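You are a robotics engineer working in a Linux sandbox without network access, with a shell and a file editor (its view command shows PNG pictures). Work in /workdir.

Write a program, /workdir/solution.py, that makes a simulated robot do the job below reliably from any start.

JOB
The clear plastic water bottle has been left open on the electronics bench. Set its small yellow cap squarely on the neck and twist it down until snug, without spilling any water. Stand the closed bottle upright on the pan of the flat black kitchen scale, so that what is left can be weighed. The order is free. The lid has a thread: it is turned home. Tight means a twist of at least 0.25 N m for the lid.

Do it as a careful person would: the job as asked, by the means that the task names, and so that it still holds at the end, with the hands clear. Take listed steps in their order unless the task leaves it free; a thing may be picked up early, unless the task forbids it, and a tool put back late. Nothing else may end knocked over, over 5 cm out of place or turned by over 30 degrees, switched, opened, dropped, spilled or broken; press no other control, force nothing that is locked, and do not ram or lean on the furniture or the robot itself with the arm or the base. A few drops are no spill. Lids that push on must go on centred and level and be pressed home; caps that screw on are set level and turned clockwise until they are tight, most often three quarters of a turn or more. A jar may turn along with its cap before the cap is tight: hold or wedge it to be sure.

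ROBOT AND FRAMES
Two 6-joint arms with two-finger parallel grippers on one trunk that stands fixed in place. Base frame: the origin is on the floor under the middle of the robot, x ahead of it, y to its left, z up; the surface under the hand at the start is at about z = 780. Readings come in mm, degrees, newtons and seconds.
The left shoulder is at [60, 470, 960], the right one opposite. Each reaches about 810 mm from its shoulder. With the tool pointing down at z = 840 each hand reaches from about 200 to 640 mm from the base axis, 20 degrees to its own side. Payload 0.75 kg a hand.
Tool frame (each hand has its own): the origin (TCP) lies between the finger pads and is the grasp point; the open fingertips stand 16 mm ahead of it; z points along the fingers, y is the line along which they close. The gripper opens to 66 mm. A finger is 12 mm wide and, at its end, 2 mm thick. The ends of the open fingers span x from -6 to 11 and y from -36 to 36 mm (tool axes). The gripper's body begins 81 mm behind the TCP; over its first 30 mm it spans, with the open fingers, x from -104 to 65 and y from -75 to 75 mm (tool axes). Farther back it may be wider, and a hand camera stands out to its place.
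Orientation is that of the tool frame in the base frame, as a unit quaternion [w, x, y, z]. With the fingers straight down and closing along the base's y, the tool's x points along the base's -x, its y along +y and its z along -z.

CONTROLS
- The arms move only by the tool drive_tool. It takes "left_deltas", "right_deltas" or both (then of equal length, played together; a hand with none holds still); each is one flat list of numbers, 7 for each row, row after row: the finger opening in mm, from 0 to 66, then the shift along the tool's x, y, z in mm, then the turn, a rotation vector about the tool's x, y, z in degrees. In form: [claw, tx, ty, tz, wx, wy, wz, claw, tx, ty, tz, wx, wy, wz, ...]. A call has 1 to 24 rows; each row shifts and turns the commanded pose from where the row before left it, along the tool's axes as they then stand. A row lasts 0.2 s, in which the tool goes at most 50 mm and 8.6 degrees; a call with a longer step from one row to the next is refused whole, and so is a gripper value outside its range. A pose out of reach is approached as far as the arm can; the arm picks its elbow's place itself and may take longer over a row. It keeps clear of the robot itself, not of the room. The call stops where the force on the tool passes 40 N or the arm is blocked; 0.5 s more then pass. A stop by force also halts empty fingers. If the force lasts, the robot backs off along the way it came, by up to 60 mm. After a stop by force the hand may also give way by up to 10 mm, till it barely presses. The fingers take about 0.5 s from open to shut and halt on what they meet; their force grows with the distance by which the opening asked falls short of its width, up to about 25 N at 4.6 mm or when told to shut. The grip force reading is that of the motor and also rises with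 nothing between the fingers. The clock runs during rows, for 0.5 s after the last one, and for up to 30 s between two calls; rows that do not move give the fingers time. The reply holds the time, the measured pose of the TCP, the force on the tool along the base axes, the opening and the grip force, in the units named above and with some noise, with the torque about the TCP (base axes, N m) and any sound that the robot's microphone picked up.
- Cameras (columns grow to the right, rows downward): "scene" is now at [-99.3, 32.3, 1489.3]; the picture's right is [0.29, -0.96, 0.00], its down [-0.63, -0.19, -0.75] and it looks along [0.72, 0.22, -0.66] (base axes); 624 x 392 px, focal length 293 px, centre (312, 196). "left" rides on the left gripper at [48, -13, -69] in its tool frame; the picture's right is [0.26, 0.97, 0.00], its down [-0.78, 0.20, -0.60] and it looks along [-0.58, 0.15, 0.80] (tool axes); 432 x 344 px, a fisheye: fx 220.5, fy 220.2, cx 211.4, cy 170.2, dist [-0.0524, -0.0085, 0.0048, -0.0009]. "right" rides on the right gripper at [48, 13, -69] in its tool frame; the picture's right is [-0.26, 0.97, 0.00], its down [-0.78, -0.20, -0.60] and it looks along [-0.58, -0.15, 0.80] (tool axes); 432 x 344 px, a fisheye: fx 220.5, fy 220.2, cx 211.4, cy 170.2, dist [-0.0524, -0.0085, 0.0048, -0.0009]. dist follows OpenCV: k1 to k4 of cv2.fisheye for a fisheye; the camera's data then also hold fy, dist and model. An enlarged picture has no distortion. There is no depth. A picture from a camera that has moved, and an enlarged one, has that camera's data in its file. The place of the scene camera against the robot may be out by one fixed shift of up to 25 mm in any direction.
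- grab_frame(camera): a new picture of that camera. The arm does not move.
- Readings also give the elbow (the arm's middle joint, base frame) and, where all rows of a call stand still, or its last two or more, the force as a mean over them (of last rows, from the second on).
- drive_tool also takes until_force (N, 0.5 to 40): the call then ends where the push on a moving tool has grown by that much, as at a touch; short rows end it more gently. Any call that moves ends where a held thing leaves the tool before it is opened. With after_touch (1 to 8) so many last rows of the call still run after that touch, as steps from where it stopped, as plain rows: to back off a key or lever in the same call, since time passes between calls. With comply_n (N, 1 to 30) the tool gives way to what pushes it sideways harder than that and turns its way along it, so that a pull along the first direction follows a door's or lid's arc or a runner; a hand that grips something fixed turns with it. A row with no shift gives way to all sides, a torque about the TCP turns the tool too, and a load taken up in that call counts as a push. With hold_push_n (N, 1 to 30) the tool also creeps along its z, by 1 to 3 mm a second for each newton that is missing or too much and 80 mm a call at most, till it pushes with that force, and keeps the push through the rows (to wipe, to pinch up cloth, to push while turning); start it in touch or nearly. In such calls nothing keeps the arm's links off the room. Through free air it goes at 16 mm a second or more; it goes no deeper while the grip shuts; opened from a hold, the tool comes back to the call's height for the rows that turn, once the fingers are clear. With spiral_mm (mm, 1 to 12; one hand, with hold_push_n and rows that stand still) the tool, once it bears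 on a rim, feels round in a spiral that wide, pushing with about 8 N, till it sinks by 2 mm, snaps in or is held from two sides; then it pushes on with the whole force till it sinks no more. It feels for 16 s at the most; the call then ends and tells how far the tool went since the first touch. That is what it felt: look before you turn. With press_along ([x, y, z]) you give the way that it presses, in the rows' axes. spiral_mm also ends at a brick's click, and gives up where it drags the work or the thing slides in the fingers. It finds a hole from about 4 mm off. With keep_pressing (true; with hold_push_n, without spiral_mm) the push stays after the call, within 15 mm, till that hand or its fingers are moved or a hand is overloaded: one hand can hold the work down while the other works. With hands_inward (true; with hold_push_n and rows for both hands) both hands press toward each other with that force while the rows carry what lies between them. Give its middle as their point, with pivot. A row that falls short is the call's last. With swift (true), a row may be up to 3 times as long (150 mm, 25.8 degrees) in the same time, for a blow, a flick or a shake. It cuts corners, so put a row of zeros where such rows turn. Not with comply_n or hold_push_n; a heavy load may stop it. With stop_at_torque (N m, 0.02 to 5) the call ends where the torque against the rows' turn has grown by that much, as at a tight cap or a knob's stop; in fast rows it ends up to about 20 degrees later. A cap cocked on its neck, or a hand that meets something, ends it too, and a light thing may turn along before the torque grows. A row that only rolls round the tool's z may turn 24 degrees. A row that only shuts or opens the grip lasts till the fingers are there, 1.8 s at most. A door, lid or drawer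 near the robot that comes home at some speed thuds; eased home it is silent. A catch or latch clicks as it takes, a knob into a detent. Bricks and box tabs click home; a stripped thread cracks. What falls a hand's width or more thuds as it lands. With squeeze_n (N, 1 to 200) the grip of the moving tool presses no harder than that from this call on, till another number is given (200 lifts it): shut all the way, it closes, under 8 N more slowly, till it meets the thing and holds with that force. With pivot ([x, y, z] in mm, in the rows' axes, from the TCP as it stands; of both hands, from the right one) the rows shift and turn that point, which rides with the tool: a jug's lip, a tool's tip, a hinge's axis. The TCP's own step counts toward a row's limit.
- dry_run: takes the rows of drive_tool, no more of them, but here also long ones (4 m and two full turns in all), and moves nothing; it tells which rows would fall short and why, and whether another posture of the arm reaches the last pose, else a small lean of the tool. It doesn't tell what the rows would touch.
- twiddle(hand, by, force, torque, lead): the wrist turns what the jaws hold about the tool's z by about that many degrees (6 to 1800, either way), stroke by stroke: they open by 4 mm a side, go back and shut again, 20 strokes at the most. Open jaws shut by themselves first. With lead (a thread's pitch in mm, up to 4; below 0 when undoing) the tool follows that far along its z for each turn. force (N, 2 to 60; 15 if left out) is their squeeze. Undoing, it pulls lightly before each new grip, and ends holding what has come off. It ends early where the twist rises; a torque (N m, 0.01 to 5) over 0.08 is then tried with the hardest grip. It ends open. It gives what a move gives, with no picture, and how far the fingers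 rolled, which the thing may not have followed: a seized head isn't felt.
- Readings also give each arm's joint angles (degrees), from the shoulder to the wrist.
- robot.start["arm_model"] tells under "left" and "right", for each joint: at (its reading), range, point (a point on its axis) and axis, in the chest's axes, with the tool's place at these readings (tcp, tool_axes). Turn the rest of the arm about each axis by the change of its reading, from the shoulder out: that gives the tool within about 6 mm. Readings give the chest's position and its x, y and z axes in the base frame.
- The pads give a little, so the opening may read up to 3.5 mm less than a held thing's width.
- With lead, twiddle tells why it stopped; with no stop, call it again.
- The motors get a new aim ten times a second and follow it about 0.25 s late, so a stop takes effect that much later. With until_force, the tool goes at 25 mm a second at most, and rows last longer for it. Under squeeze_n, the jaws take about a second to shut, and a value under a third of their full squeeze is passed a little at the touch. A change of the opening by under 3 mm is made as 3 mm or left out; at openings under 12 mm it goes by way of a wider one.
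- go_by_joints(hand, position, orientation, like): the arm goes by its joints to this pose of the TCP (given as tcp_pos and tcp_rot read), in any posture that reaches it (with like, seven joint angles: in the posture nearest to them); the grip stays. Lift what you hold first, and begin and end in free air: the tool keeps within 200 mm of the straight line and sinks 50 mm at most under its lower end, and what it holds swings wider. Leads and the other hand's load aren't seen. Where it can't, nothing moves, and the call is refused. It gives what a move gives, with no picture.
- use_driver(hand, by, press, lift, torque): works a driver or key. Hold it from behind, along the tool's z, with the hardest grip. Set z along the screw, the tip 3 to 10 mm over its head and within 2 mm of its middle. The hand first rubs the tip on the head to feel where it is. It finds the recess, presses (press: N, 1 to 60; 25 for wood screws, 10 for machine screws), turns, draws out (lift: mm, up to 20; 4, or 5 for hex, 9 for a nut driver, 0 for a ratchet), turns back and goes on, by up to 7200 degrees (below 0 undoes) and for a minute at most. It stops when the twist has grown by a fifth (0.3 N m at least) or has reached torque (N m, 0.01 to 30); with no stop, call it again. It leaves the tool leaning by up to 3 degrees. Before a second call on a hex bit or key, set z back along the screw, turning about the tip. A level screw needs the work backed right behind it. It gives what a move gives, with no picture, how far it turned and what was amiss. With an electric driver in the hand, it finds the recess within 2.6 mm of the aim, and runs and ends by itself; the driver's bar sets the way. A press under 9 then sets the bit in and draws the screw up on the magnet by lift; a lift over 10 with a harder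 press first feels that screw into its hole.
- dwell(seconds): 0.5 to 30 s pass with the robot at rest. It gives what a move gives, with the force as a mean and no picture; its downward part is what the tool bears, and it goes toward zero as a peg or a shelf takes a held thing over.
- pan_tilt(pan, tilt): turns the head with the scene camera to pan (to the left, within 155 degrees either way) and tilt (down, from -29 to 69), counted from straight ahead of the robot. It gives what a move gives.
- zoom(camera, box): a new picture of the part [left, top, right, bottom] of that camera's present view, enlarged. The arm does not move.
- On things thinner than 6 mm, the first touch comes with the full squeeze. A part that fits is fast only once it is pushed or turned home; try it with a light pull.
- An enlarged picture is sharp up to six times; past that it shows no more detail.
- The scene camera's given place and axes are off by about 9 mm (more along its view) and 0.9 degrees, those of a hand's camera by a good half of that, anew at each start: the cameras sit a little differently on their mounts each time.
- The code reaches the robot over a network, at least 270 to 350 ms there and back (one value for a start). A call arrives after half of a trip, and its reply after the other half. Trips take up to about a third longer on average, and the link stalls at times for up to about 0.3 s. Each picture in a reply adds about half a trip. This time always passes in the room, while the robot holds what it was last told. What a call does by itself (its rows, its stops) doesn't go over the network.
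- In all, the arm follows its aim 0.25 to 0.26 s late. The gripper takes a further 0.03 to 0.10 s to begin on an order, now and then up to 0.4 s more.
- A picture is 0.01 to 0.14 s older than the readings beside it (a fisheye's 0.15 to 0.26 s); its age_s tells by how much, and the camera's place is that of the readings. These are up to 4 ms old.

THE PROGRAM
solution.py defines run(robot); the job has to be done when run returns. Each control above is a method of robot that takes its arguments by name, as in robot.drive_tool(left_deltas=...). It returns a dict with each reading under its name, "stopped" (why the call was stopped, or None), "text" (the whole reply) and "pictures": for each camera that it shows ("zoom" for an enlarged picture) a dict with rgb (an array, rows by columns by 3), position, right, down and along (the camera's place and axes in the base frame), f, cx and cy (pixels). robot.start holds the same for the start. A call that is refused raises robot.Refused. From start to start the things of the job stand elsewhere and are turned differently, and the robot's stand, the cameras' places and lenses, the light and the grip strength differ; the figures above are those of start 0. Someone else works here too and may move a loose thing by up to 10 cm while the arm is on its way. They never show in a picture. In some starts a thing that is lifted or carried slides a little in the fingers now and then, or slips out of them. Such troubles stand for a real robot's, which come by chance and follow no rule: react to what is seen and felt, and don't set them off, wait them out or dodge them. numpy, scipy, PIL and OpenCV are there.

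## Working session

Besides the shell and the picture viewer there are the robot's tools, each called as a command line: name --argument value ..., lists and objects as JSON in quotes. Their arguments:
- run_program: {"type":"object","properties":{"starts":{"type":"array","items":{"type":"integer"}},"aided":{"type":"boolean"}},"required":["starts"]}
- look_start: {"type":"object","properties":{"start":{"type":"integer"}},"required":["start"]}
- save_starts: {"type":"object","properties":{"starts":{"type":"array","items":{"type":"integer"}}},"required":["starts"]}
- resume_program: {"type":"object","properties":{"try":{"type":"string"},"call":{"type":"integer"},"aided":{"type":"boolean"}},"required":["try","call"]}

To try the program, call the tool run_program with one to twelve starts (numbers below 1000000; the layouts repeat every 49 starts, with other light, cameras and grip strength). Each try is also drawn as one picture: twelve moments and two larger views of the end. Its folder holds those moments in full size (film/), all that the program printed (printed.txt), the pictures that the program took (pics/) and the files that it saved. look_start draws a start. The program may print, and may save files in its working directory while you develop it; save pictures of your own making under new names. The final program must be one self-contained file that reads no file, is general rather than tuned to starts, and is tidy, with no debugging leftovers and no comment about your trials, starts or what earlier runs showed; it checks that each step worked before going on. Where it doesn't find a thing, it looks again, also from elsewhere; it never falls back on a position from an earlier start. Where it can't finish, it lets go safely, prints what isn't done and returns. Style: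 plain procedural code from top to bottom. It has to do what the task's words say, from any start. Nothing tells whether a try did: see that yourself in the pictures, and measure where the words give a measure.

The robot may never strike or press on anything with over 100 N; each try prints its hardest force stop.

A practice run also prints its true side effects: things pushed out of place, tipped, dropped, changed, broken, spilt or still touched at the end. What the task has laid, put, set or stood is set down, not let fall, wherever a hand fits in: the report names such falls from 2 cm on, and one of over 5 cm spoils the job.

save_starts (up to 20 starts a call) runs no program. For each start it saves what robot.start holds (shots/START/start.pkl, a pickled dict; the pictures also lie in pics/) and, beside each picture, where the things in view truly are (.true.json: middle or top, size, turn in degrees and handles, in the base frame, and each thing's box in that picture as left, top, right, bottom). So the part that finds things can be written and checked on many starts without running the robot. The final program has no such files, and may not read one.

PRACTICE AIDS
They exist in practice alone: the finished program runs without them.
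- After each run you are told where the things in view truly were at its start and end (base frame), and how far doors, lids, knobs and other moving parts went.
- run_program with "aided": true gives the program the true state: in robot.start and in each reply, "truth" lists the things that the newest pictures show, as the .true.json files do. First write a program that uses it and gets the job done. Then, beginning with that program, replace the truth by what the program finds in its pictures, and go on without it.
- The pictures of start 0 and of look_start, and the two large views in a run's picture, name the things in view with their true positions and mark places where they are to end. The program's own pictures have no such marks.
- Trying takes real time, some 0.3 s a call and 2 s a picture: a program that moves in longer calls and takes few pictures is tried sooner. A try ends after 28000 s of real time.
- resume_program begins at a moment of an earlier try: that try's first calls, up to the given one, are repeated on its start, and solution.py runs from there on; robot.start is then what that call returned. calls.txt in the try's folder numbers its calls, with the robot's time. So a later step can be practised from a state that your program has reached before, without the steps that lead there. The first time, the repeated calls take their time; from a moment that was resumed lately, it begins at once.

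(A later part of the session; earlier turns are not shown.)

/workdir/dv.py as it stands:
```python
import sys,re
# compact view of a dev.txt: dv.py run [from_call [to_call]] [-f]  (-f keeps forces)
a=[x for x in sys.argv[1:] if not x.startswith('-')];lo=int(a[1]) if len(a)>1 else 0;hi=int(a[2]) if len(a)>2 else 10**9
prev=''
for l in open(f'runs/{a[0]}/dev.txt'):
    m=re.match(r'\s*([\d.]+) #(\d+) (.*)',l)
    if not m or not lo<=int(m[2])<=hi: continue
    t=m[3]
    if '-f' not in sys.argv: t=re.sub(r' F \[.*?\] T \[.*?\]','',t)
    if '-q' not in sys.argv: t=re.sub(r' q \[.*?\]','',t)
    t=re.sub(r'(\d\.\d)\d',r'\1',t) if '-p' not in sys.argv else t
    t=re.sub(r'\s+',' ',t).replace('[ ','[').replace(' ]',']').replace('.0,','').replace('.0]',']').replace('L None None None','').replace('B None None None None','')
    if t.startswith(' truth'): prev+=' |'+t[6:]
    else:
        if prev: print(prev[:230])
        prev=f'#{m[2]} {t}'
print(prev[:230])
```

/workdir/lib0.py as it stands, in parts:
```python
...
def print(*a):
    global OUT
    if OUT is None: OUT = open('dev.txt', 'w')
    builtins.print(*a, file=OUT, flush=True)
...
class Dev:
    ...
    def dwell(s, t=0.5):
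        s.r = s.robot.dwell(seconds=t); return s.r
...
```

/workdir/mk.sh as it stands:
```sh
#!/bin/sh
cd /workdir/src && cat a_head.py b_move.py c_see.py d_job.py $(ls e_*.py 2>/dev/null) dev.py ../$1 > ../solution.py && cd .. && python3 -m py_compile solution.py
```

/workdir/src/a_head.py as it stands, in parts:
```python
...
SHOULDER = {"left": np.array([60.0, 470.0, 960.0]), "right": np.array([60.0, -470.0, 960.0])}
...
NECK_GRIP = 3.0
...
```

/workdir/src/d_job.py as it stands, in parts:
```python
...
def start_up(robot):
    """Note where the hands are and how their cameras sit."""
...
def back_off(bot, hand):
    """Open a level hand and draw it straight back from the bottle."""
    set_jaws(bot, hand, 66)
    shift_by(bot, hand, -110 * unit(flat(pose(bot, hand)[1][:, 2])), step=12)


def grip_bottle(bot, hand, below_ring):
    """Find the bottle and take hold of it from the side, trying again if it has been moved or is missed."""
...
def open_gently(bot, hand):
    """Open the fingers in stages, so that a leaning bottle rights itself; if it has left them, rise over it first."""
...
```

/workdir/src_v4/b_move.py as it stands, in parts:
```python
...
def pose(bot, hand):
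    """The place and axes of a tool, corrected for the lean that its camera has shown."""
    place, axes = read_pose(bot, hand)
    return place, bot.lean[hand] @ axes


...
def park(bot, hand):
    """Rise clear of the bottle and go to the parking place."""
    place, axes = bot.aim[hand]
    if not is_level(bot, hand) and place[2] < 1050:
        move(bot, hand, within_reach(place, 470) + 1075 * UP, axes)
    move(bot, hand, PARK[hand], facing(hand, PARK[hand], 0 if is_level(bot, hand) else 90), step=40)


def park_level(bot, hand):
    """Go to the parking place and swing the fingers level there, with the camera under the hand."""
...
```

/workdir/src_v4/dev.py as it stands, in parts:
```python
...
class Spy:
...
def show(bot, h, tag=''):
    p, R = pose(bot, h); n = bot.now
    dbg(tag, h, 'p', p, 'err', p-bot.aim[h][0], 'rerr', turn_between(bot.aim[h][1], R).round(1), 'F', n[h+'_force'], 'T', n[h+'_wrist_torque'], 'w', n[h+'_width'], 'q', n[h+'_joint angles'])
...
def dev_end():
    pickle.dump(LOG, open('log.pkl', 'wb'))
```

View /workdir/runs/047_start2/film.png

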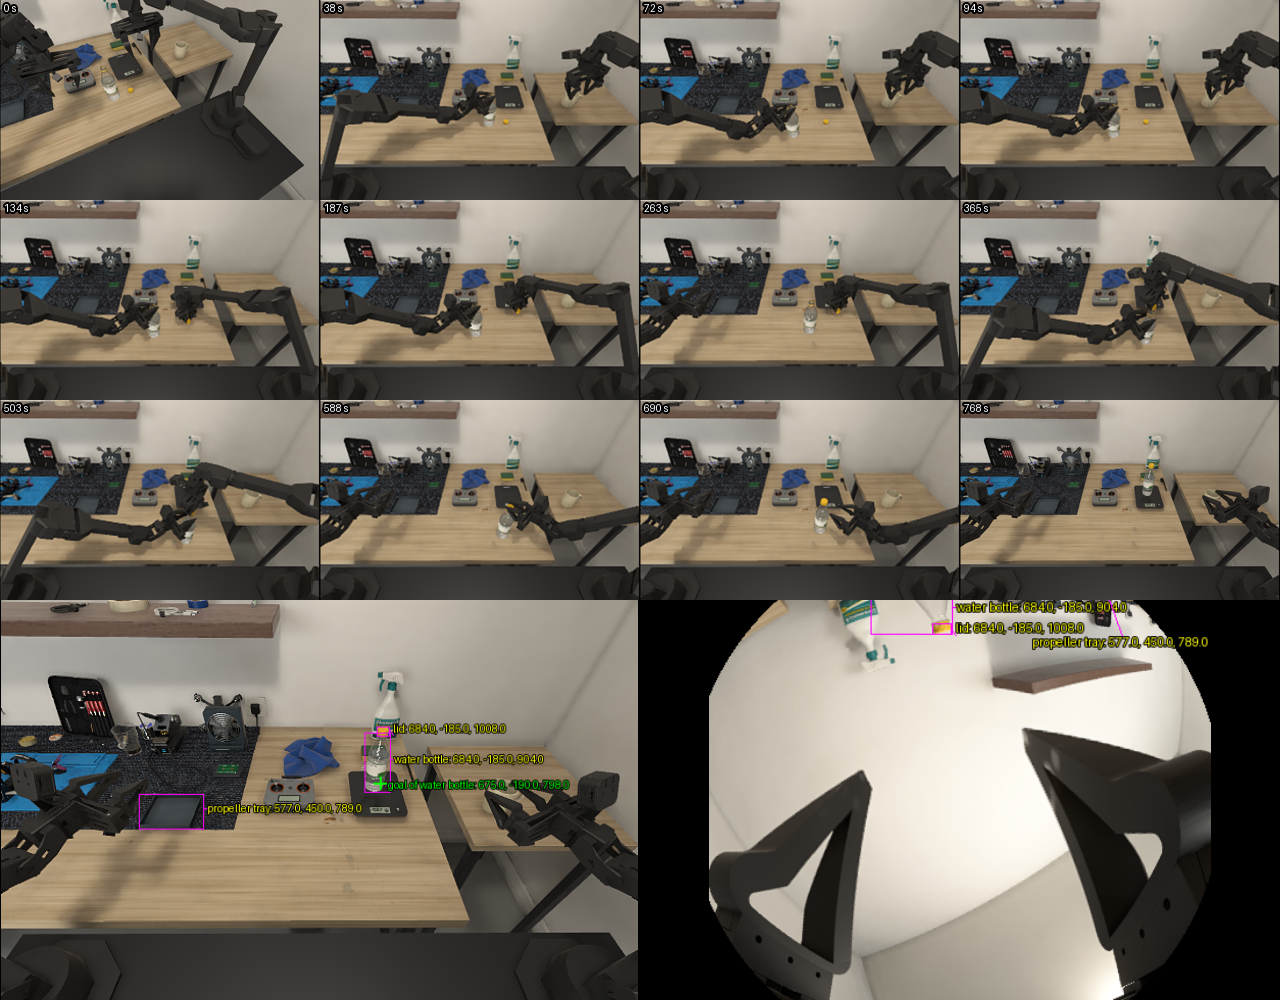

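```bash
cd /workdir && cat > e31.py <<'EOF'
def run(robot):
  robot.dwell(seconds=1)
EOF
./mk.sh e31.py; cat t11.py; python3 t11.py 047 | cut -c1-250; sed -n '/^def carry(/,/^def release_bottle/p' src/d_job.py
```

```text
import re,glob,sys
def nums(s): return [float(x) for x in re.findall(r'-?\d+\.?\d*',s)]
for r in sys.argv[1:]:
  for d in sorted(glob.glob(f'runs/{r}_start*'),key=lambda x:int(x.split('start')[1])):
    L=open(d+'/dev.txt').read().split('\n'); out=[]; z0=None; cur=None
    for i,l in enumerate(L):
        if 'gripped left' in l: z0=nums(l.split(' p ')[1])[2]; out.append('|')
        if ' carry left' in l:
            z=nums(l.split(' p ')[1])[2]; e=nums(l.split(' err ')[1])[2]
            t=[x for x in L[i+1:i+4] if 'truth' in x and ' B [' in x]
            b=nums(t[0].split(' B ')[1]) if t else None
            s='%d/%s'%(z-z0, '%d'%(b[2]-886.5) if b else '?')
            if b and b[4]>4: s+='t%d'%b[4]
            if any('left the tool' in x for x in L[i-1:i]): s+='!LEFT'
            y=[x for x in L[i+1:i+2] if 'yellow' in x]
            if y and float(y[0].split()[-1])<0.6: s+='!SLID'
            out.append(s)
    print(d.split('/')[1],' '.join(out))
047_start1 | 0/0 0/0 0/0 17/?!SLID | 0/0 0/0 2/2 5/5 6/6 11/11 16/16 28/0!LEFT | 0/0 0/0 5/5 11/11 18/18 18/18 18/19 18/19 | 0/0 2/2 13/13 29/29 22/21 18/17 16/15 15/14 13/12 12/8 |
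047_start2 | 0/0 0/0 0/0 2/2 7/7 13/13 19/19 17/17 | 0/0 0/0 5/5 21/?!SLID | 0/0 0/0 5/5 10/10 26/0!LEFT | 0/0 0/0 5/5 13/13 38/0!LEFT | 0/0 0/0 0/0 12/12 27/24 24/21 19/17 16/14 |
047_start4 | 0/0 0/0 0/0 5/5 12/12 16/16 17/17 | 0/0 0/0 7/7 13/13 16/16 16/16 14/14 12/12 12/12 12/12 |
047_start9 | 0/0 0/0 5/5 9/9 18/18 17/17 14/14 13/13 12/12 13/13 |
047_start10 | 0/0 0/0 0/0 15/?!SLID | 0/0 0/0 0/0 15/?!SLID | 0/0 0/0 0/0 15/0!SLID | 0/0 0/0 3/3 12/12 15/15 17/17 18/18 18/17 18/17 | 0/0 1/2 10/10 32/33 23/24 19/20 17/18 14/16 14/16 13/16 12/15 |
047_start11 | 0/0 0/0 3/3 9/8 13/13 20/20 20/19 20/19 23/23 22/22 15/14 | 0/0 0/0 8/8 13/13 20/20 18/18 14/14 14/14 12/12 12/12 12/12 11/11 12/12 12/12 |
047_start18 | 0/0 0/0 13/?!SLID | 0/0 0/0 15/?!SLID | 0/0 0/0 5/5 10/10 16/16 16/16 18/18 | 0/0 0/0 6/6 21/?!SLID | 0/0 0/0 7/7 12/12 18/18 17/16 15/15 14/14 13/13 12/12 |
047_start21 | 0/0 0/0 2/2 5/5 10/10 16/16 18/18 18/19 20/20 22/22 19/19 13/13 | 0/0 0/0 8/8 13/11 29/0!LEFT | 0/0 0/0 6/3 13/10 30/26t5 25/21 19/16 17/13 13/10 15/?!SLID | 0/0 0/0 2/3 22/?!SLID | 0/0 0/0 0/1 10/11 29/29 24/24 19/19 13/13 |
047_start22 | 0/0 0/0 9/?!SLID | 0/0 0/0 7/7 11/11 14/14 14/14 14/14 14/13 13/13 |
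047_start27 | 0/0 0/0 0/0 18/?!SLID | 0/0 0/0 3/3 8/8 15/15 16/16 17/17 19/19 20/21 23/23 23/23 13/14 | 0/0 0/0 9/9 20/20 18/17 15/14 15/?!SLID | 0/0 0/0 4/4 8/8 12/11 18/17 16/14 14/12 13/11 |
047_start30 | 0/0 1/1 9/9 19/19 19/19 15/15 | 0/0 1/2 11/11t5 20/20t5 18/18t5 16/16t5 12/13 14/15t5 12/13t5 12/14t5 10/13t5 |
047_start31 | 0/0 0/0 0/0 4/4 10/9 16/16 18/17 19/18 18/18 18/17 15/13 | 0/0 1/1 9/9 21/21 18/18 16/16 14/15 12/14 12/14 12/14 10/12 11/13 |
def carry(bot, hand, target, watch=True):
    """Take the held bottle to a place of the tool in short legs, upright. Returns False once it slides or is lost."""
    for leg in range(40):
        place, axes = pose(bot, hand)
        way = target - place
        distance = length(flat(way))
        sets_out = leg == 0 and way @ outward(hand, place) > 10
        highest_aim = target[2] + TRAVEL_SAG if sets_out else place[2] + MOST_SAG
        rise = min(np.clip(way[2] * (0.45 if distance > 10 else 1), -12, 12), highest_aim - bot.aim[hand][0][2])
        if distance < 4 and (abs(way[2]) < 5 or way[2] > 0 and rise < 2):
            break
        shift = flat(way) * min(1, 28 / max(distance, 1)) + rise * UP
        upright = facing(hand, place + shift, 0) @ bot.grip_tilt
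        ran = shift_by(bot, hand, shift, 0.7 * turn_between(axes, upright), step=7)
        show(bot, hand, "carry")
        if not ran or not holds(bot, hand):
            return False
        if watch and has_slid(bot, hand):
            shift_by(bot, hand, -flat(shift) / 2, step=4)
            return False
        tr(bot, bot.capped)
    return True


def lift(bot, hand):
    """Raise the bottle, which has just been gripped, a little way straight up. Returns whether it came along."""
    place, axes = pose(bot, hand)
    bot.grip_mark = yellow_in_hand(bot, hand)
    bot.grip_tilt = facing(hand, place, 0).T @ axes
    return carry(bot, hand, place + CARRY_HEIGHT * UP)


def set_down(bot, hand, floor):
    """Lower the held bottle or cap until it stands: the hand then stays put while its aim sinks below it.

    `floor` is the tool's height at which that is expected; higher up, sticking joints are the likelier cause.
    """
    heights = []
    while holds(bot, hand) and len(heights) < 45:
        heights.append(pose(bot, hand)[0][2])
        low = heights[-1] < floor + 13
        still = len(heights) > 2 and heights[-3] - heights[-1] < 1.5
        if still and heights[-1] > bot.aim[hand][0][2] + (2 if low else 20):
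            return
        if not shift_by(bot, hand, -4 * UP, step=2) and low:
            return
        show(bot, hand, "lower")


def shift_bottle(bot, spot, below_ring):
    """Stand the open bottle on a spot with the left hand, which then holds it that far below the ring."""
    for _ in range(40):
        place = pose(bot, "left")[0]
        arrived = length(flat(place - spot)) < (32 if bot.below_ring == below_ring else 20)
        wanted = below_ring if arrived else NECK_GRIP
        if bot.below_ring != wanted:
            renew_grip(bot, "left", wanted)
        elif arrived:
            return
        else:
            if lift(bot, "left"):
                carry(bot, "left", flat(spot) + (place[2] + CARRY_HEIGHT) * UP)
            set_down(bot, "left", place[2]); tr(bot, True)
            bot.below_ring = None
    raise GiveUp("the bottle kept sliding in the fingers")


def release_bottle(bot, hand):
```

resume_program --try "047_start2" --call 194

```text
start 2: the program ran to its end; ended at 246 s after 1 calls; force stops 0; side effects: bottle is still touched; bottle/cap is still touched; picture: runs/048_start2/film.png
truly, at the start (base frame, mm): water bottle middle [451.0, -53.0, 886.0], turned 20.0 degrees; kitchen scale pan top [675.0, -190.0, 798.0], turned -90.0 degrees; lid middle [450.0, -150.0, 786.0], turned -90.0 degrees
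truly, at the end (base frame, mm): water bottle middle [391.0, -15.0, 901.0], turned 18.0 degrees; kitchen scale pan top [675.0, -190.0, 798.0], turned -90.0 degrees; lid middle [488.0, -214.0, 838.0], turned -99.0 degrees; kitchen scale middle [657.0, -190.0, 789.0], turned -90.0 degrees; radio transmitter middle [649.0, 90.0, 800.0], turned -90.0 degrees; anti-static brush middle [792.0, -322.0, 788.0], turned 0.0 degrees; dish sponge middle [877.0, -212.0, 796.0]; mug middle [640.0, -610.0, 787.0], turned -90.0 degrees
```

resume_program --try "047_start2" --call 196

```text
start 2: the program ran to its end; ended at 249 s after 1 calls; force stops 0; side effects: spilled 1 ml, and the words allow no drop; bottle/cap is still touched; picture: runs/049_start2/film.png
truly, at the start (base frame, mm): water bottle middle [451.0, -53.0, 886.0], turned 20.0 degrees; kitchen scale pan top [675.0, -190.0, 798.0], turned -90.0 degrees; lid middle [450.0, -150.0, 786.0], turned -90.0 degrees
truly, at the end (base frame, mm): water bottle middle [399.0, -54.0, 887.0], turned 20.0 degrees; kitchen scale pan top [675.0, -190.0, 798.0], turned -90.0 degrees; lid middle [488.0, -214.0, 838.0], turned -99.0 degrees; kitchen scale middle [657.0, -190.0, 789.0], turned -90.0 degrees; cotton swab middle [819.0, -203.0, 782.0], turned 4.0 degrees; radio transmitter middle [649.0, 90.0, 800.0], turned -90.0 degrees; anti-static brush middle [792.0, -322.0, 788.0], turned 0.0 degrees; dish sponge middle [877.0, -212.0, 796.0]; mug middle [640.0, -610.0, 787.0], turned -90.0 degrees
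```

```bash
cd /workdir && cat > t15.py <<'EOF'
import re,glob,sys,numpy as np
def nums(s): return [float(x) for x in re.findall(r'-?\d+\.?\d*',s)]
for r in sys.argv[1:]:
  for d in sorted(glob.glob(f'runs/{r}_start*'),key=lambda x:int(x.split('start')[1])):
    L=open(d+'/dev.txt').read().split('\n'); seg=[]; stopped=False; prev=None
    def flush():
        if len(seg)>5: print(d.split('start')[1].rjust(3),' '.join(seg))
    for i,l in enumerate(L):
        if 'left the tool' in l: stopped=True
        if 'gripped left' in l:
            flush(); p=np.array(nums(l.split(' p ')[1])[:3]); z0=p[2]; prev=p
            seg=['R%d g%d%s:'%(np.hypot(p[0]-60,p[1]-470),nums(l.split(' err ')[1])[2],'*' if stopped else '')]
        if ' carry left' in l:
            p=np.array(nums(l.split(' p ')[1])[:3]); e=nums(l.split(' err ')[1])[2]
            o=np.hypot(p[0]-60,p[1]-470)-np.hypot(prev[0]-60,prev[1]-470); mv=np.hypot(*(p-prev)[:2]); prev=p
            seg.append('%d/%d%s'%(p[2]-z0,e,'(%+d)'%o if mv>6 else ''))
    flush()
EOF
python3 t15.py 044 047 | cut -c1-200
```

```text
  5 R582 g-8: 0/-20 0/-32 2/-42 8/-38 13/-39 18/-34(-22) 19/-31(-24) 20/-28(-24) 16/-25(-5)
  5 R516 g-7: 0/-20 0/-31 10/-32 18/-16(+20) 18/-14(+21) 14/-16(+22) 12/-18(+22) 12/-18(+24) 11/-20(+23) 14/-19
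  6 R593 g-8: 0/-21 0/-33 1/-43 11/-35(-26) 15/-32(-26)
  6 R553 g-7: 0/-19 0/-31 4/-38 10/-39 17/-17(+16) 14/-18(+18) 15/-17(+19) 14/-18(+18) 12/-19(+21) 12/-20(+9)
 13 R579 g-8: 0/-20 0/-32 0/-43 10/-35(-25) 15/-31(-27) 18/-28(-28)
 13 R511 g-5: 0/-18 0/-29 6/-35 13/-35 20/-14(+15) 17/-14(+19) 15/-15(+20) 13/-16(+20) 12/-16(+21) 11/-18(+22) 11/-19(+22)
 15 R570 g-9: 0/-21 0/-33 5/-39 8/-41 11/-42 21/-33(-23) 19/-31(-17) 22/-23 22/-15 19/-9 12/-11
 15 R532 g-7: 0/-19 0/-31 7/-36 13/-36 18/-16(+15) 16/-16(+18) 15/-16(+19) 13/-17(+17) 13/-18(+21) 10/-21(+21) 12/-21(+9)
 16 R675 g-10: 0/-22 0/-35 0/-45 1/-43(-28) 1/-44(-28) 6/-39(-28) 13/-36(-29)
 16 R571 g-6: 0/-18 0/-30 3/-39 8/-40 12/-40 16/-18(+11) 16/-17(+15) 14/-18(+15) 13/-19(+18) 13/-19(+17) 13/-19(+7)
 18 R573 g-8: 0/-20 0/-32 5/-39 9/-40 29/0(-23)
 18 R572 g4*: 0/-7 0/-19 5/-25 14/-25 18/-20(-23) 29/0(-23)
 18 R550 g4*: 0/-7 0/-19 7/-23 12/-25 30/-4(+18) 32/0(+21)
 18 R593 g2*: 0/-9 0/-21 5/-27 14/-27 30/-4(+15) 22/-4(+20) 18/-5(+21) 15/-5(+7)
 19 R545 g-6: 0/-18 0/-30 8/-34 11/-36 17/-31(-26) 18/-28(-27) 20/-25(-27) 19/-23(-12) 21/-15 20/-8 13/-9
 19 R457 g-4: 0/-16 1/-26 11/-28 22/-12(+19) 19/-11(+21) 16/-12(+22) 14/-12(+22) 13/-14(+22) 12/-15(+24) 11/-16(+22) 12/-16(+24) 12/-17(+19)
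 22 R597 g-7: 0/-19 0/-31 3/-40 7/-40 9/-42 15/-19(+6) 15/-18(+9) 12/-20(+11) 13/-20(+11) 13/-20(+12) 13/-20(+7)
 25 R592 g-7: 0/-20 0/-31 2/-41 8/-38 12/-40 16/-36(-26) 20/-32(-27) 19/-30(-28) 19/-27(-28) 19/-25(-18) 18/-20
 25 R471 g-4: 0/-16 0/-28 10/-29 22/-12(+15) 19/-11(+18) 15/-12(+17) 14/-13(+18) 14/-12(+20) 13/-13(+20) 12/-14(+21) 11/-16(+21) 10/-18(+22) 11/-18(+9)
 27 R608 g-7: 0/-19 0/-31 4/-39 8/-41 10/-43 16/-38(-26) 19/-34(-28) 19/-32(-26) 21/-27(-27) 16/-25(-7)
 27 R502 g-5: 0/-17 0/-29 8/-32 15/-31 20/-14(+18) 18/-14(+20) 16/-13(+21) 14/-15(+21) 12/-16(+23) 10/-18(+22) 10/-20(+22)
 34 R618 g-10: 0/-22 0/-35 0/-43 7/-38(-25) 12/-35(-27) 15/-33(-11)
 34 R566 g-9: 0/-22 0/-34 5/-39 10/-40 17/-17(+12) 14/-18(+15) 14/-19(+16) 14/-18(+17) 12/-20(+17) 12/-21(+14)
114 R676 g-9: 0/-22 0/-34 0/-44 0/-44(-26) 2/-42(-28) 9/-38(-27) 14/-35(-27) 17/-32(-24)
114 R555 g-5: 0/-17 0/-29 4/-36 12/-37 18/-16(+15) 16/-16(+16) 15/-16(+18) 13/-17(+18) 14/-17(+19) 13/-18(+13)
  1 R640 g-12: 0/-24 0/-35 2/-42 5/-42 6/-43 11/-40(-25) 16/-36(-26) 28/0(-23)
  1 R590 g4*: 0/-7 0/-20 5/-26 11/-28 18/-22(-23) 18/-20(-25) 18/-18(-25) 18/-16(-20)
  1 R504 g0*: 0/-11 2/-20 13/-21 29/-5(+18) 22/-5(+23) 18/-5(+22) 16/-5(+22) 15/-5(+23) 13/-6(+23) 12/-7(+18)
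  2 R657 g-10: 0/-22 0/-34 0/-44 2/-42(-26) 7/-40(-27) 13/-36(-26) 19/-30(-28) 17/-30(-11)
  2 R559 g-8: 0/-20 0/-32 5/-39 10/-39 26/0(+15)
  2 R587 g4*: 0/-7 0/-19 5/-26 13/-26 38/0(+11)
  2 R625 g3*: 0/-8 0/-20 0/-32 12/-32 27/-7(+5) 24/-4(+9) 19/-4(+11) 16/-4(+4)
  4 R636 g-9: 0/-22 0/-34 0/-44 5/-40(-25) 12/-36(-27) 16/-33(-28) 17/-31(-22)
  4 R544 g-8: 0/-20 0/-32 7/-37 13/-38 16/-18(+16) 16/-17(+19) 14/-18(+20) 12/-20(+20) 12/-21(+22) 12/-22(+12)
  9 R557 g-8: 0/-19 0/-31 5/-38 9/-41 18/-17(+15) 17/-16(+19) 14/-17(+20) 13/-18(+19) 12/-20(+20) 13/-20
 10 R623 g6*: 0/-5 0/-17 3/-26 12/-27 15/-25(-26) 17/-22(-27) 18/-19(-27) 18/-18(-26) 18/-15(-24)
 10 R503 g3*: 0/-8 1/-18 10/-21 32/-1(+15) 23/-2(+18) 19/-2(+18) 17/-1(+19) 14/-2(+20) 14/-2(+21) 13/-3(+21) 12/-4(+18)
 11 R575 g-6: 0/-18 0/-30 3/-38 9/-39 13/-40 20/-33(-26) 20/-30(-27) 20/-28(-13) 23/-18 22/-10 15/-8
 11 R520 g-6: 0/-18 0/-29 8/-33 13/-33 20/-14(+6) 18/-13(+11) 14/-15(+11) 14/-15(+13) 12/-16(+13) 12/-16(+17) 12/-17(+15) 11/-19(+17) 12/-19(+16) 12/-19(+15)
 18 R588 g-9: 0/-21 0/-33 5/-39 10/-39 16/-35(-24) 16/-33(-27) 18/-31(-16)
 18 R541 g-8: 0/-20 0/-32 7/-36 12/-37 18/-16(+18) 17/-15(+21) 15/-15(+22) 14/-16(+22) 13/-17(+22) 12/-18(+8)
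 21 R579 g-7: 0/-19 0/-31 2/-41 5/-42 10/-39 16/-35(-26) 18/-32(-28) 18/-29(-18) 20/-23 22/-14 19/-9 13/-9
 21 R513 g-6: 0/-18 0/-30 8/-34 13/-35 29/0(+10)
 21 R535 g3*: 0/-9 0/-21 6/-26 13/-26 30/-4(+8) 25/-2(+13) 19/-2(+13) 17/-2(+15) 13/-4(+15) 15/-3(+15)
 21 R627 g4*: 0/-7 0/-19 0/-31 10/-32 29/-5(+7) 24/-3(+14) 19/-3(+8) 13/-4
 22 R610 g-9: 0/-21 0/-33 7/-38 11/-40 14/-20(+2) 14/-19(+9) 14/-19(+10) 14/-19(+11) 13/-20(+13)
 27 R602 g-8: 0/-19 0/-31 3/-40 8/-39 15/-38 16/-36(-27) 17/-34(-27) 19/-30(-27) 20/-26(-29) 23/-17 23/-8 13/-8
 27 R498 g-5: 0/-17 0/-29 9/-32 20/-14(+17) 18/-13(+21) 15/-14(+19) 15/-14(+23)
 27 R578 g-8: 0/-20 0/-32 4/-40 8/-40 12/-41 18/-16(+16) 16/-17(+21) 14/-18(+22) 13/-19(+18)
 30 R522 g-7: 0/-19 1/-30 9/-34 19/-26(-23) 19/-24(-28) 15/-23(-6)
 30 R477 g-5: 0/-17 1/-27 11/-30 20/-14(+18) 18/-13(+20) 16/-14(+21) 12/-17(+21) 14/-16(+23) 12/-18(+23) 12/-18(+23) 10/-20(+23)
 31 R624 g-9: 0/-21 0/-33 0/-44 4/-41(-24) 10/-38(-23) 16/-34(-25) 18/-31(-22) 19/-28(-25) 18/-26(-22) 18/-24(-22) 15/-23(-6)
 31 R461 g-3: 0/-15 1/-26 9/-29 21/-13(+18) 18/-13(+20) 16/-13(+20) 14/-13(+23) 12/-15(+22) 12/-15(+24) 12/-16(+22) 10/-19(+23) 11/-19(+19)
```

```bash
cd /workdir && cat > e32.py <<'EOF'
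def run(robot):
  spy = Spy(robot); st = dict(robot.start)
  st['pictures'] = {h: robot.grab_frame(camera=h)['pictures'][h] for h in SHOULDER}
  spy.start = st
  bot = start_up(spy); _BOT[:] = [bot]
  bot.jaw = {'left': 0, 'right': 0}; bot.below_ring = NECK_GRIP; bot.band = pose(bot, 'left')[0]
  try:
    open_gently(bot, 'left'); back_off(bot, 'left'); park(bot, 'left'); show(bot, 'left', 'parked')
    park_level(bot, 'left'); show(bot, 'left', 'by joints')
    grip_bottle(bot, 'left', NECK_GRIP)
  finally:
    dev_end()
EOF
./mk.sh e32.py; grep -n "def park_level" -A14 src/b_move.py; sed -n '/^def drive/,/^def shift_by/p' src/b_move.py
```

```text
82:def park_level(bot, hand):
83-    """Go to the parking place and swing the fingers level there, with the camera under the hand."""
84-    park(bot, hand)
85-    bot.lean[hand] = np.eye(3)
86-    place = PARK[hand]
87-    axes = facing(hand, place, 0)
88-    x, y, z, w = (float(part) for part in Rotation.from_matrix(axes).as_quat())
89-    bot.now = bot.robot.go_by_joints(hand=hand, position=place.tolist(), orientation=[w, x, y, z],
90-                                     like=[20, -20, 0, 150, 0, -40, 0])
91-    bot.aim[hand] = place, axes
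92-
93-
94-def set_jaws(bot, hand, opening, squeeze=200, rows=4):
95-    """Open or shut the fingers and return the width that they came to."""
96-    bot.jaw[hand] = opening
def drive(bot, hand, steps, **options):
    """Play (shift, turn) steps given in base axes. Returns whether all of them ran."""
    for first in range(0, len(steps), 24):
        place, axes = bot.aim[hand]
        rows = []
        for shift, turn in steps[first:first + 24]:
            rows += [bot.jaw[hand], *(shift @ axes), *(turn @ axes)]
            place, axes = place + shift, rotation(turn) @ axes
        bot.now = bot.robot.drive_tool(**{hand + "_deltas": [float(x) for x in rows]}, **options)
        reply = bot.now["text"]
        if bot.now["stopped"] or "commanded pose is now" in reply or "out of reach" in reply:
            read_place, read_axes = read_pose(bot, hand)
            bot.aim[hand] = (place if "short by 0.0 mm" in reply else read_place), read_axes
            return False
        bot.aim[hand] = place, axes
    return True


def shift_by(bot, hand, shift, turn=np.zeros(3), step=25.0, **options):
```

resume_program --try "047_start2" --call 196 --aided true

```text
start 2: the program ran to its end; ended at 293 s after 37 calls; force stops 0; side effects: spilled 1 ml, and the words allow no drop; bottle is still touched; bottle/cap is still touched; picture: runs/050_start2/film.png
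truly, at the start (base frame, mm): water bottle middle [451.0, -53.0, 886.0], turned 20.0 degrees; kitchen scale pan top [675.0, -190.0, 798.0], turned -90.0 degrees; lid middle [450.0, -150.0, 786.0], turned -90.0 degrees
truly, at the end (base frame, mm): water bottle middle [400.0, -54.0, 887.0], turned 18.0 degrees; kitchen scale pan top [675.0, -190.0, 798.0], turned -90.0 degrees; lid middle [488.0, -214.0, 838.0], turned -99.0 degrees; kitchen scale middle [657.0, -190.0, 789.0], turned -90.0 degrees; cotton swab middle [805.0, -194.0, 782.0], turned 0.0 degrees; radio transmitter middle [649.0, 90.0, 800.0], turned -90.0 degrees; cotton swab middle [819.0, -203.0, 782.0], turned 4.0 degrees; anti-static brush middle [792.0, -322.0, 788.0], turned 0.0 degrees; dish sponge middle [877.0, -212.0, 796.0]; mug middle [640.0, -610.0, 787.0], turned -90.0 degrees
truly, parts that move: pitch stick turns from 0 (shut) to 24 (open) degrees: -0 at the start, -0 to -0 on the way, -0 at the end; radio power key slides from 0 (shut) to 2 (open) mm: -0 at the start, -0 to -0 on the way, -0 at the end; throttle stick turns from 0 (shut) to 48 (open) degrees: -0 at the start, -0 to -0 on the way, -0 at the end; arming switch turns from 0 (shut) to 40 (open) degrees: -0 at the start, -0 to -0 on the way, -0 at the end; kitchen scale tare button slides from 0 (shut) to 2 (open) mm: -0 at the start, -0 to -0 on the way, -0 at the end
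```

```bash
cd /workdir && python3 dv.py 050_start2 | grep -E "parked|joints|station|gripped|>>" | cut -c1-200
```

```text
#8 parked left p [349.9 359.1 1100.3] err [-0.1 -0.9 0.3] rerr [-1.2 0.1 -0.] w 65.8
#10 by joints left p [349.8 360. 1097.1] err [-0.2 0. -2.9] rerr [-0. 0.4 0.2] w 65.8
#19 station 190 left p [294.3 111.7 998.7] err [0.1 4.2 -6.6] rerr [1. 0.6 -0.1] w 65.8
#22 station 110 left p [346.2 40.6 995.7] err [-0.4 2.7 -7.2] rerr [0.8 0.4 0.1] w 65.8
#25 station 70 left p [367.8 4.8 981.6] err [-1.3 3.2 -6.9] rerr [1. 0.5 0.3] w 65.8
#28 station 35 left p [385.2 -24. 975.1] err [-1.7 2.2 -8.1] rerr [1. 0.6 -0.1] w 65.8
#34 gripped left p [406.6 -52.5 983.] err [-1.6 1.9 -10.2] rerr [0.9 0.9 0.1] w 22.9 | B [400 -54 887] 18.0 0 [780 993] L [488 -214 838] -99.0 4
```

```bash
cd /workdir && ls && wc -l src/*.py && cat src/a_head.py src/b_move.py
```

```text
__pycache__
an1.py
an10.py
an2.py
an3.py
an4.py
an5.py
an6.py
an7.py
an8.py
an9.py
cv.py
dv.py
e1.py
e10.py
e11.py
e12.py
e13.py
e14.py
e15.py
e16.py
e17.py
e18.py
e19.py
e2.py
e20.py
e21.py
e22.py
e23.py
e24.py
e25.py
e26.py
e27.py
e28.py
e29.py
e3.py
e30.py
e31.py
e32.py
e4.py
e5.py
e6.py
e7.py
e8.py
e9.py
ed.py
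ev.py
final.py
final_v1.py
kin.py
ld.py
lib0.py
lk.py
lk2.py
mk.sh
mont.py
pics
plot.py
runs
sc1.py
shots
solution.py
src
src_v1
src_v2
src_v3
src_v4
start0
t1.py
t10.py
t11.py
t12.py
t13.py
t14.py
t15.py
t2.py
t3.py
t4.py
t5.py
t6.py
t7.py
t8.py
t9.py
tw.py
view
vis0.py
wv.py
  128 src/a_head.py
  104 src/b_move.py
  389 src/c_see.py
  305 src/d_job.py
   55 src/dev.py
  103 src/e_seat.py
  102 src/e_turn.py
  136 src/e_weigh.py
 1322 total
"""Screw the yellow cap onto the open water bottle and stand the bottle on the kitchen scale.

The clear bottle is found by the yellow ring on its neck. The left hand holds it on the bench, while the
right hand sets the cap on and screws it down from above; the right hand then carries it to the scale.
Units are mm, degrees, N and N m; places are in the base frame.
"""
from types import SimpleNamespace

import cv2
import numpy as np
from scipy.optimize import least_squares
from scipy.spatial.transform import Rotation

UP = np.array([0.0, 0.0, 1.0])
STILL = (np.zeros(3), np.zeros(3))

# The robot.
SHOULDER = {"left": np.array([60.0, 470.0, 960.0]), "right": np.array([60.0, -470.0, 960.0])}
WRIST_TO_TCP = 200.0
FINGER_X = 2.5                  # middle of the fingers along the tool's x
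TOP_DOWN_REACH = 590.0          # from the shoulder, with the fingers straight down
MOST_SAG = 45.0                 # how far a loaded hand may stick below its aim
TRAVEL_SAG = 21.0               # how far it trails below its aim while it moves outward
SETTLING = 4.0                  # how far a lifted bottle sinks against the tool's reading

# The things.
BENCH = 780.0
CAP_RADIUS = 15.35
CAP_HEIGHT = 13.0
CAP_PROFILE = [(CAP_RADIUS, 0.3), (CAP_RADIUS, 11.3), (14.9, 12.5), (13.8, CAP_HEIGHT)]  # (radius, height)
RING_RADIUS = 15.25
RING_ABOVE_FOOT = 197.0
CAP_ABOVE_FOOT = 204.0          # base of the cap when it is screwed down
RIM_ABOVE_RING = 12.2
MOUTH_RADIUS = 11.1
BODY_BELOW_RING = 55.0
BODY_RADIUS = 29.9
SCALE_SIZE = (220.0, 170.0)
SCALE_HEIGHT = 18.0
PAN_BEHIND_MIDDLE = 18.0
DISPLAY_BEFORE_MIDDLE = 70.0

# How far the bottle may be from the pan's middle to count as on the pan, over the scale, or near it.
ON_PAN = 35.0
ON_SCALE = 130.0
NEAR_SCALE = 195.0

# Places chosen for the reach of the arms.
WORK_SPOT = np.array([340.0, -125.0, BENCH])
SIDE_SPOT = np.array([380.0, 140.0, BENCH])
CAP_SPOT = np.array([485.0, -218.0, BENCH])
PARK = {"left": np.array([350.0, 360.0, 1100.0]), "right": np.array([330.0, -360.0, 1100.0])}
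LOOK_OUTS = np.array([[390.0, -260.0, 1090.0], [330.0, -130.0, 1110.0]])
HEAD_POSES = [(0, 44), (-12, 36), (18, 48), (-18, 52), (0, 58)]

# Gripping and carrying; the bottle's grips are counted down from its ring.
NECK_GRIP = 3.0
CLOSED_GRIP = 7.0
SHOULDER_GRIP = 28.0
CAP_IN_TOOL = np.array([1.8, 0.0, 17.0])
CARRY_HEIGHT = 14.0
SCALE_CARRY_HEIGHT = 43.0
BOTTLE_STATIONS = [(110, 15), (70, 0), (35, -5)]

# Seating and screwing; views and offsets are shifts across the tool, tried in turn.
NECK_VIEWS = [(0, 0)] * 4 + [(15, 0), (0, 0), (-15, 0), (0, 0), (0, 15), (0, 0), (0, -15), (0, 0), (0, 0)]
SEAT_OFFSETS = [(0, 0), (0, 0), (-0.9, 0), (0.9, 0), (0, -0.9), (0, 0.9), (0, 0),
                (-1.1, -1.1), (1.1, 1.1), (-1.1, 1.1), (1.1, -1.1), (-1.8, 0), (1.8, 0)]
STROKE = 91.0
HOLD_DOWN = 15.0
CAP_PUSH = 3.0
RISING_TWIST = 0.17
SNUG_TWIST = 0.3
FIRM_TWIST = 0.45


class GiveUp(Exception):
    """The job cannot be finished."""


# ---------------------------------------------------------------- geometry

def unit(vector):
    return vector / np.linalg.norm(vector, axis=-1, keepdims=True)


def flat(vector):
    """The horizontal part of a vector."""
    return np.array([vector[0], vector[1], 0.0])


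def length(vector):
    return float(np.linalg.norm(vector))


def rotation(degrees):
    return Rotation.from_rotvec(np.radians(degrees)).as_matrix()


def turn_between(first, second):
    """The rotation vector, in base axes, that takes one orientation to the other."""
    return np.degrees(Rotation.from_matrix(second @ first.T).as_rotvec())


def outward(hand, place):
    """The level direction from a hand's shoulder to a place."""
    return unit(flat(place - SHOULDER[hand]))


def facing(hand, place, pitch):
    """Tool axes in line with the arm, with the fingers pitched down by so many degrees."""
    ahead = outward(hand, place)
    across = np.cross(UP, ahead)
    along = rotation(pitch * across) @ ahead
    return np.column_stack([np.cross(across, along), across, along])


def within_reach(place, distance):
    """A place drawn in toward the right shoulder until it is at most that far from it, at height zero."""
    return flat(place) - max(0, length(flat(place - SHOULDER["right"])) - distance) * outward("right", place)


def circle(centre, radius, count=120):
    """Points of a level circle."""
    angles = np.linspace(0, 2 * np.pi, count, endpoint=False)
    return centre + radius * np.column_stack([np.cos(angles), np.sin(angles), 0 * angles])


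# ---------------------------------------------------------------- motion

def read_pose(bot, hand):
    """The place and axes of a tool as the motors give them."""
    w, x, y, z = bot.now[hand + "_tcp_rot"]
    return np.array(bot.now[hand + "_tcp_pos"], float), Rotation.from_quat([x, y, z, w]).as_matrix()


def pose(bot, hand):
    """The place and axes of a tool, corrected for the lean that its camera has shown."""
    place, axes = read_pose(bot, hand)
    return place, bot.lean[hand] @ axes


def drive(bot, hand, steps, **options):
    """Play (shift, turn) steps given in base axes. Returns whether all of them ran."""
    for first in range(0, len(steps), 24):
        place, axes = bot.aim[hand]
        rows = []
        for shift, turn in steps[first:first + 24]:
            rows += [bot.jaw[hand], *(shift @ axes), *(turn @ axes)]
            place, axes = place + shift, rotation(turn) @ axes
        bot.now = bot.robot.drive_tool(**{hand + "_deltas": [float(x) for x in rows]}, **options)
        reply = bot.now["text"]
        if bot.now["stopped"] or "commanded pose is now" in reply or "out of reach" in reply:
            read_place, read_axes = read_pose(bot, hand)
            bot.aim[hand] = (place if "short by 0.0 mm" in reply else read_place), read_axes
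            return False
        bot.aim[hand] = place, axes
    return True


def shift_by(bot, hand, shift, turn=np.zeros(3), step=25.0, **options):
    """Shift and turn the commanded pose evenly, by at most `step` mm a row."""
    count = int(np.ceil(max(length(shift) / step, length(turn) / min(6.0, step / 3), 1)))
    return drive(bot, hand, [(shift / count, turn / count)] * count + [STILL], **options)


def move(bot, hand, place, axes, step=25.0):
    """Command a pose; joint friction leaves the tool up to about a centimetre from it."""
    aim_place, aim_axes = bot.aim[hand]
    return shift_by(bot, hand, place - aim_place, turn_between(aim_axes, axes), step)


def nudge(bot, hand, shift):
    """Make a small shift with base, elbow and wrist alone, since the shoulder sticks by far the most."""
    place, axes = pose(bot, hand)
    across = np.cross(UP, outward(hand, place))
    hinges = np.array([UP, across, across])
    levers = place - np.array([SHOULDER[hand], bot.now[hand + "_elbow"], place - WRIST_TO_TCP * axes[:, 2]])
    angles = np.linalg.solve(np.cross(hinges, levers).T, shift)
    return shift_by(bot, hand, shift, np.degrees(angles @ hinges), step=4.0)


def reach(bot, hand, place, axes, within=1.0, step=15.0):
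    """Bring the measured tool to a pose by repeated corrections. Returns whether it got there."""
    for _ in range(7):
        now_place, now_axes = pose(bot, hand)
        miss = place - now_place
        if length(miss) < within:
            return True
        if length(miss) < 6:
            nudge(bot, hand, 0.8 * miss)
        elif not shift_by(bot, hand, miss, turn_between(now_axes, axes), step):
            return False
    return length(place - pose(bot, hand)[0]) < within + 2


def is_level(bot, hand):
    """Whether the fingers point ahead rather than down."""
    return pose(bot, hand)[1][2, 2] > -0.5


def park(bot, hand):
    """Rise clear of the bottle and go to the parking place."""
    place, axes = bot.aim[hand]
    if not is_level(bot, hand) and place[2] < 1050:
        move(bot, hand, within_reach(place, 470) + 1075 * UP, axes)
    move(bot, hand, PARK[hand], facing(hand, PARK[hand], 0 if is_level(bot, hand) else 90), step=40)


def park_level(bot, hand):
    """Go to the parking place and swing the fingers level there, with the camera under the hand."""
    park(bot, hand)
    bot.lean[hand] = np.eye(3)
    place = PARK[hand]
    axes = facing(hand, place, 0)
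    x, y, z, w = (float(part) for part in Rotation.from_matrix(axes).as_quat())
    bot.now = bot.robot.go_by_joints(hand=hand, position=place.tolist(), orientation=[w, x, y, z],
                                     like=[20, -20, 0, 150, 0, -40, 0])
    bot.aim[hand] = place, axes


def set_jaws(bot, hand, opening, squeeze=200, rows=4):
    """Open or shut the fingers and return the width that they came to."""
    bot.jaw[hand] = opening
    drive(bot, hand, [STILL] * rows, squeeze_n=squeeze)
    return bot.now[hand + "_width"]


def wait(bot, seconds=0.5):
    bot.now = bot.robot.dwell(seconds=seconds)
```

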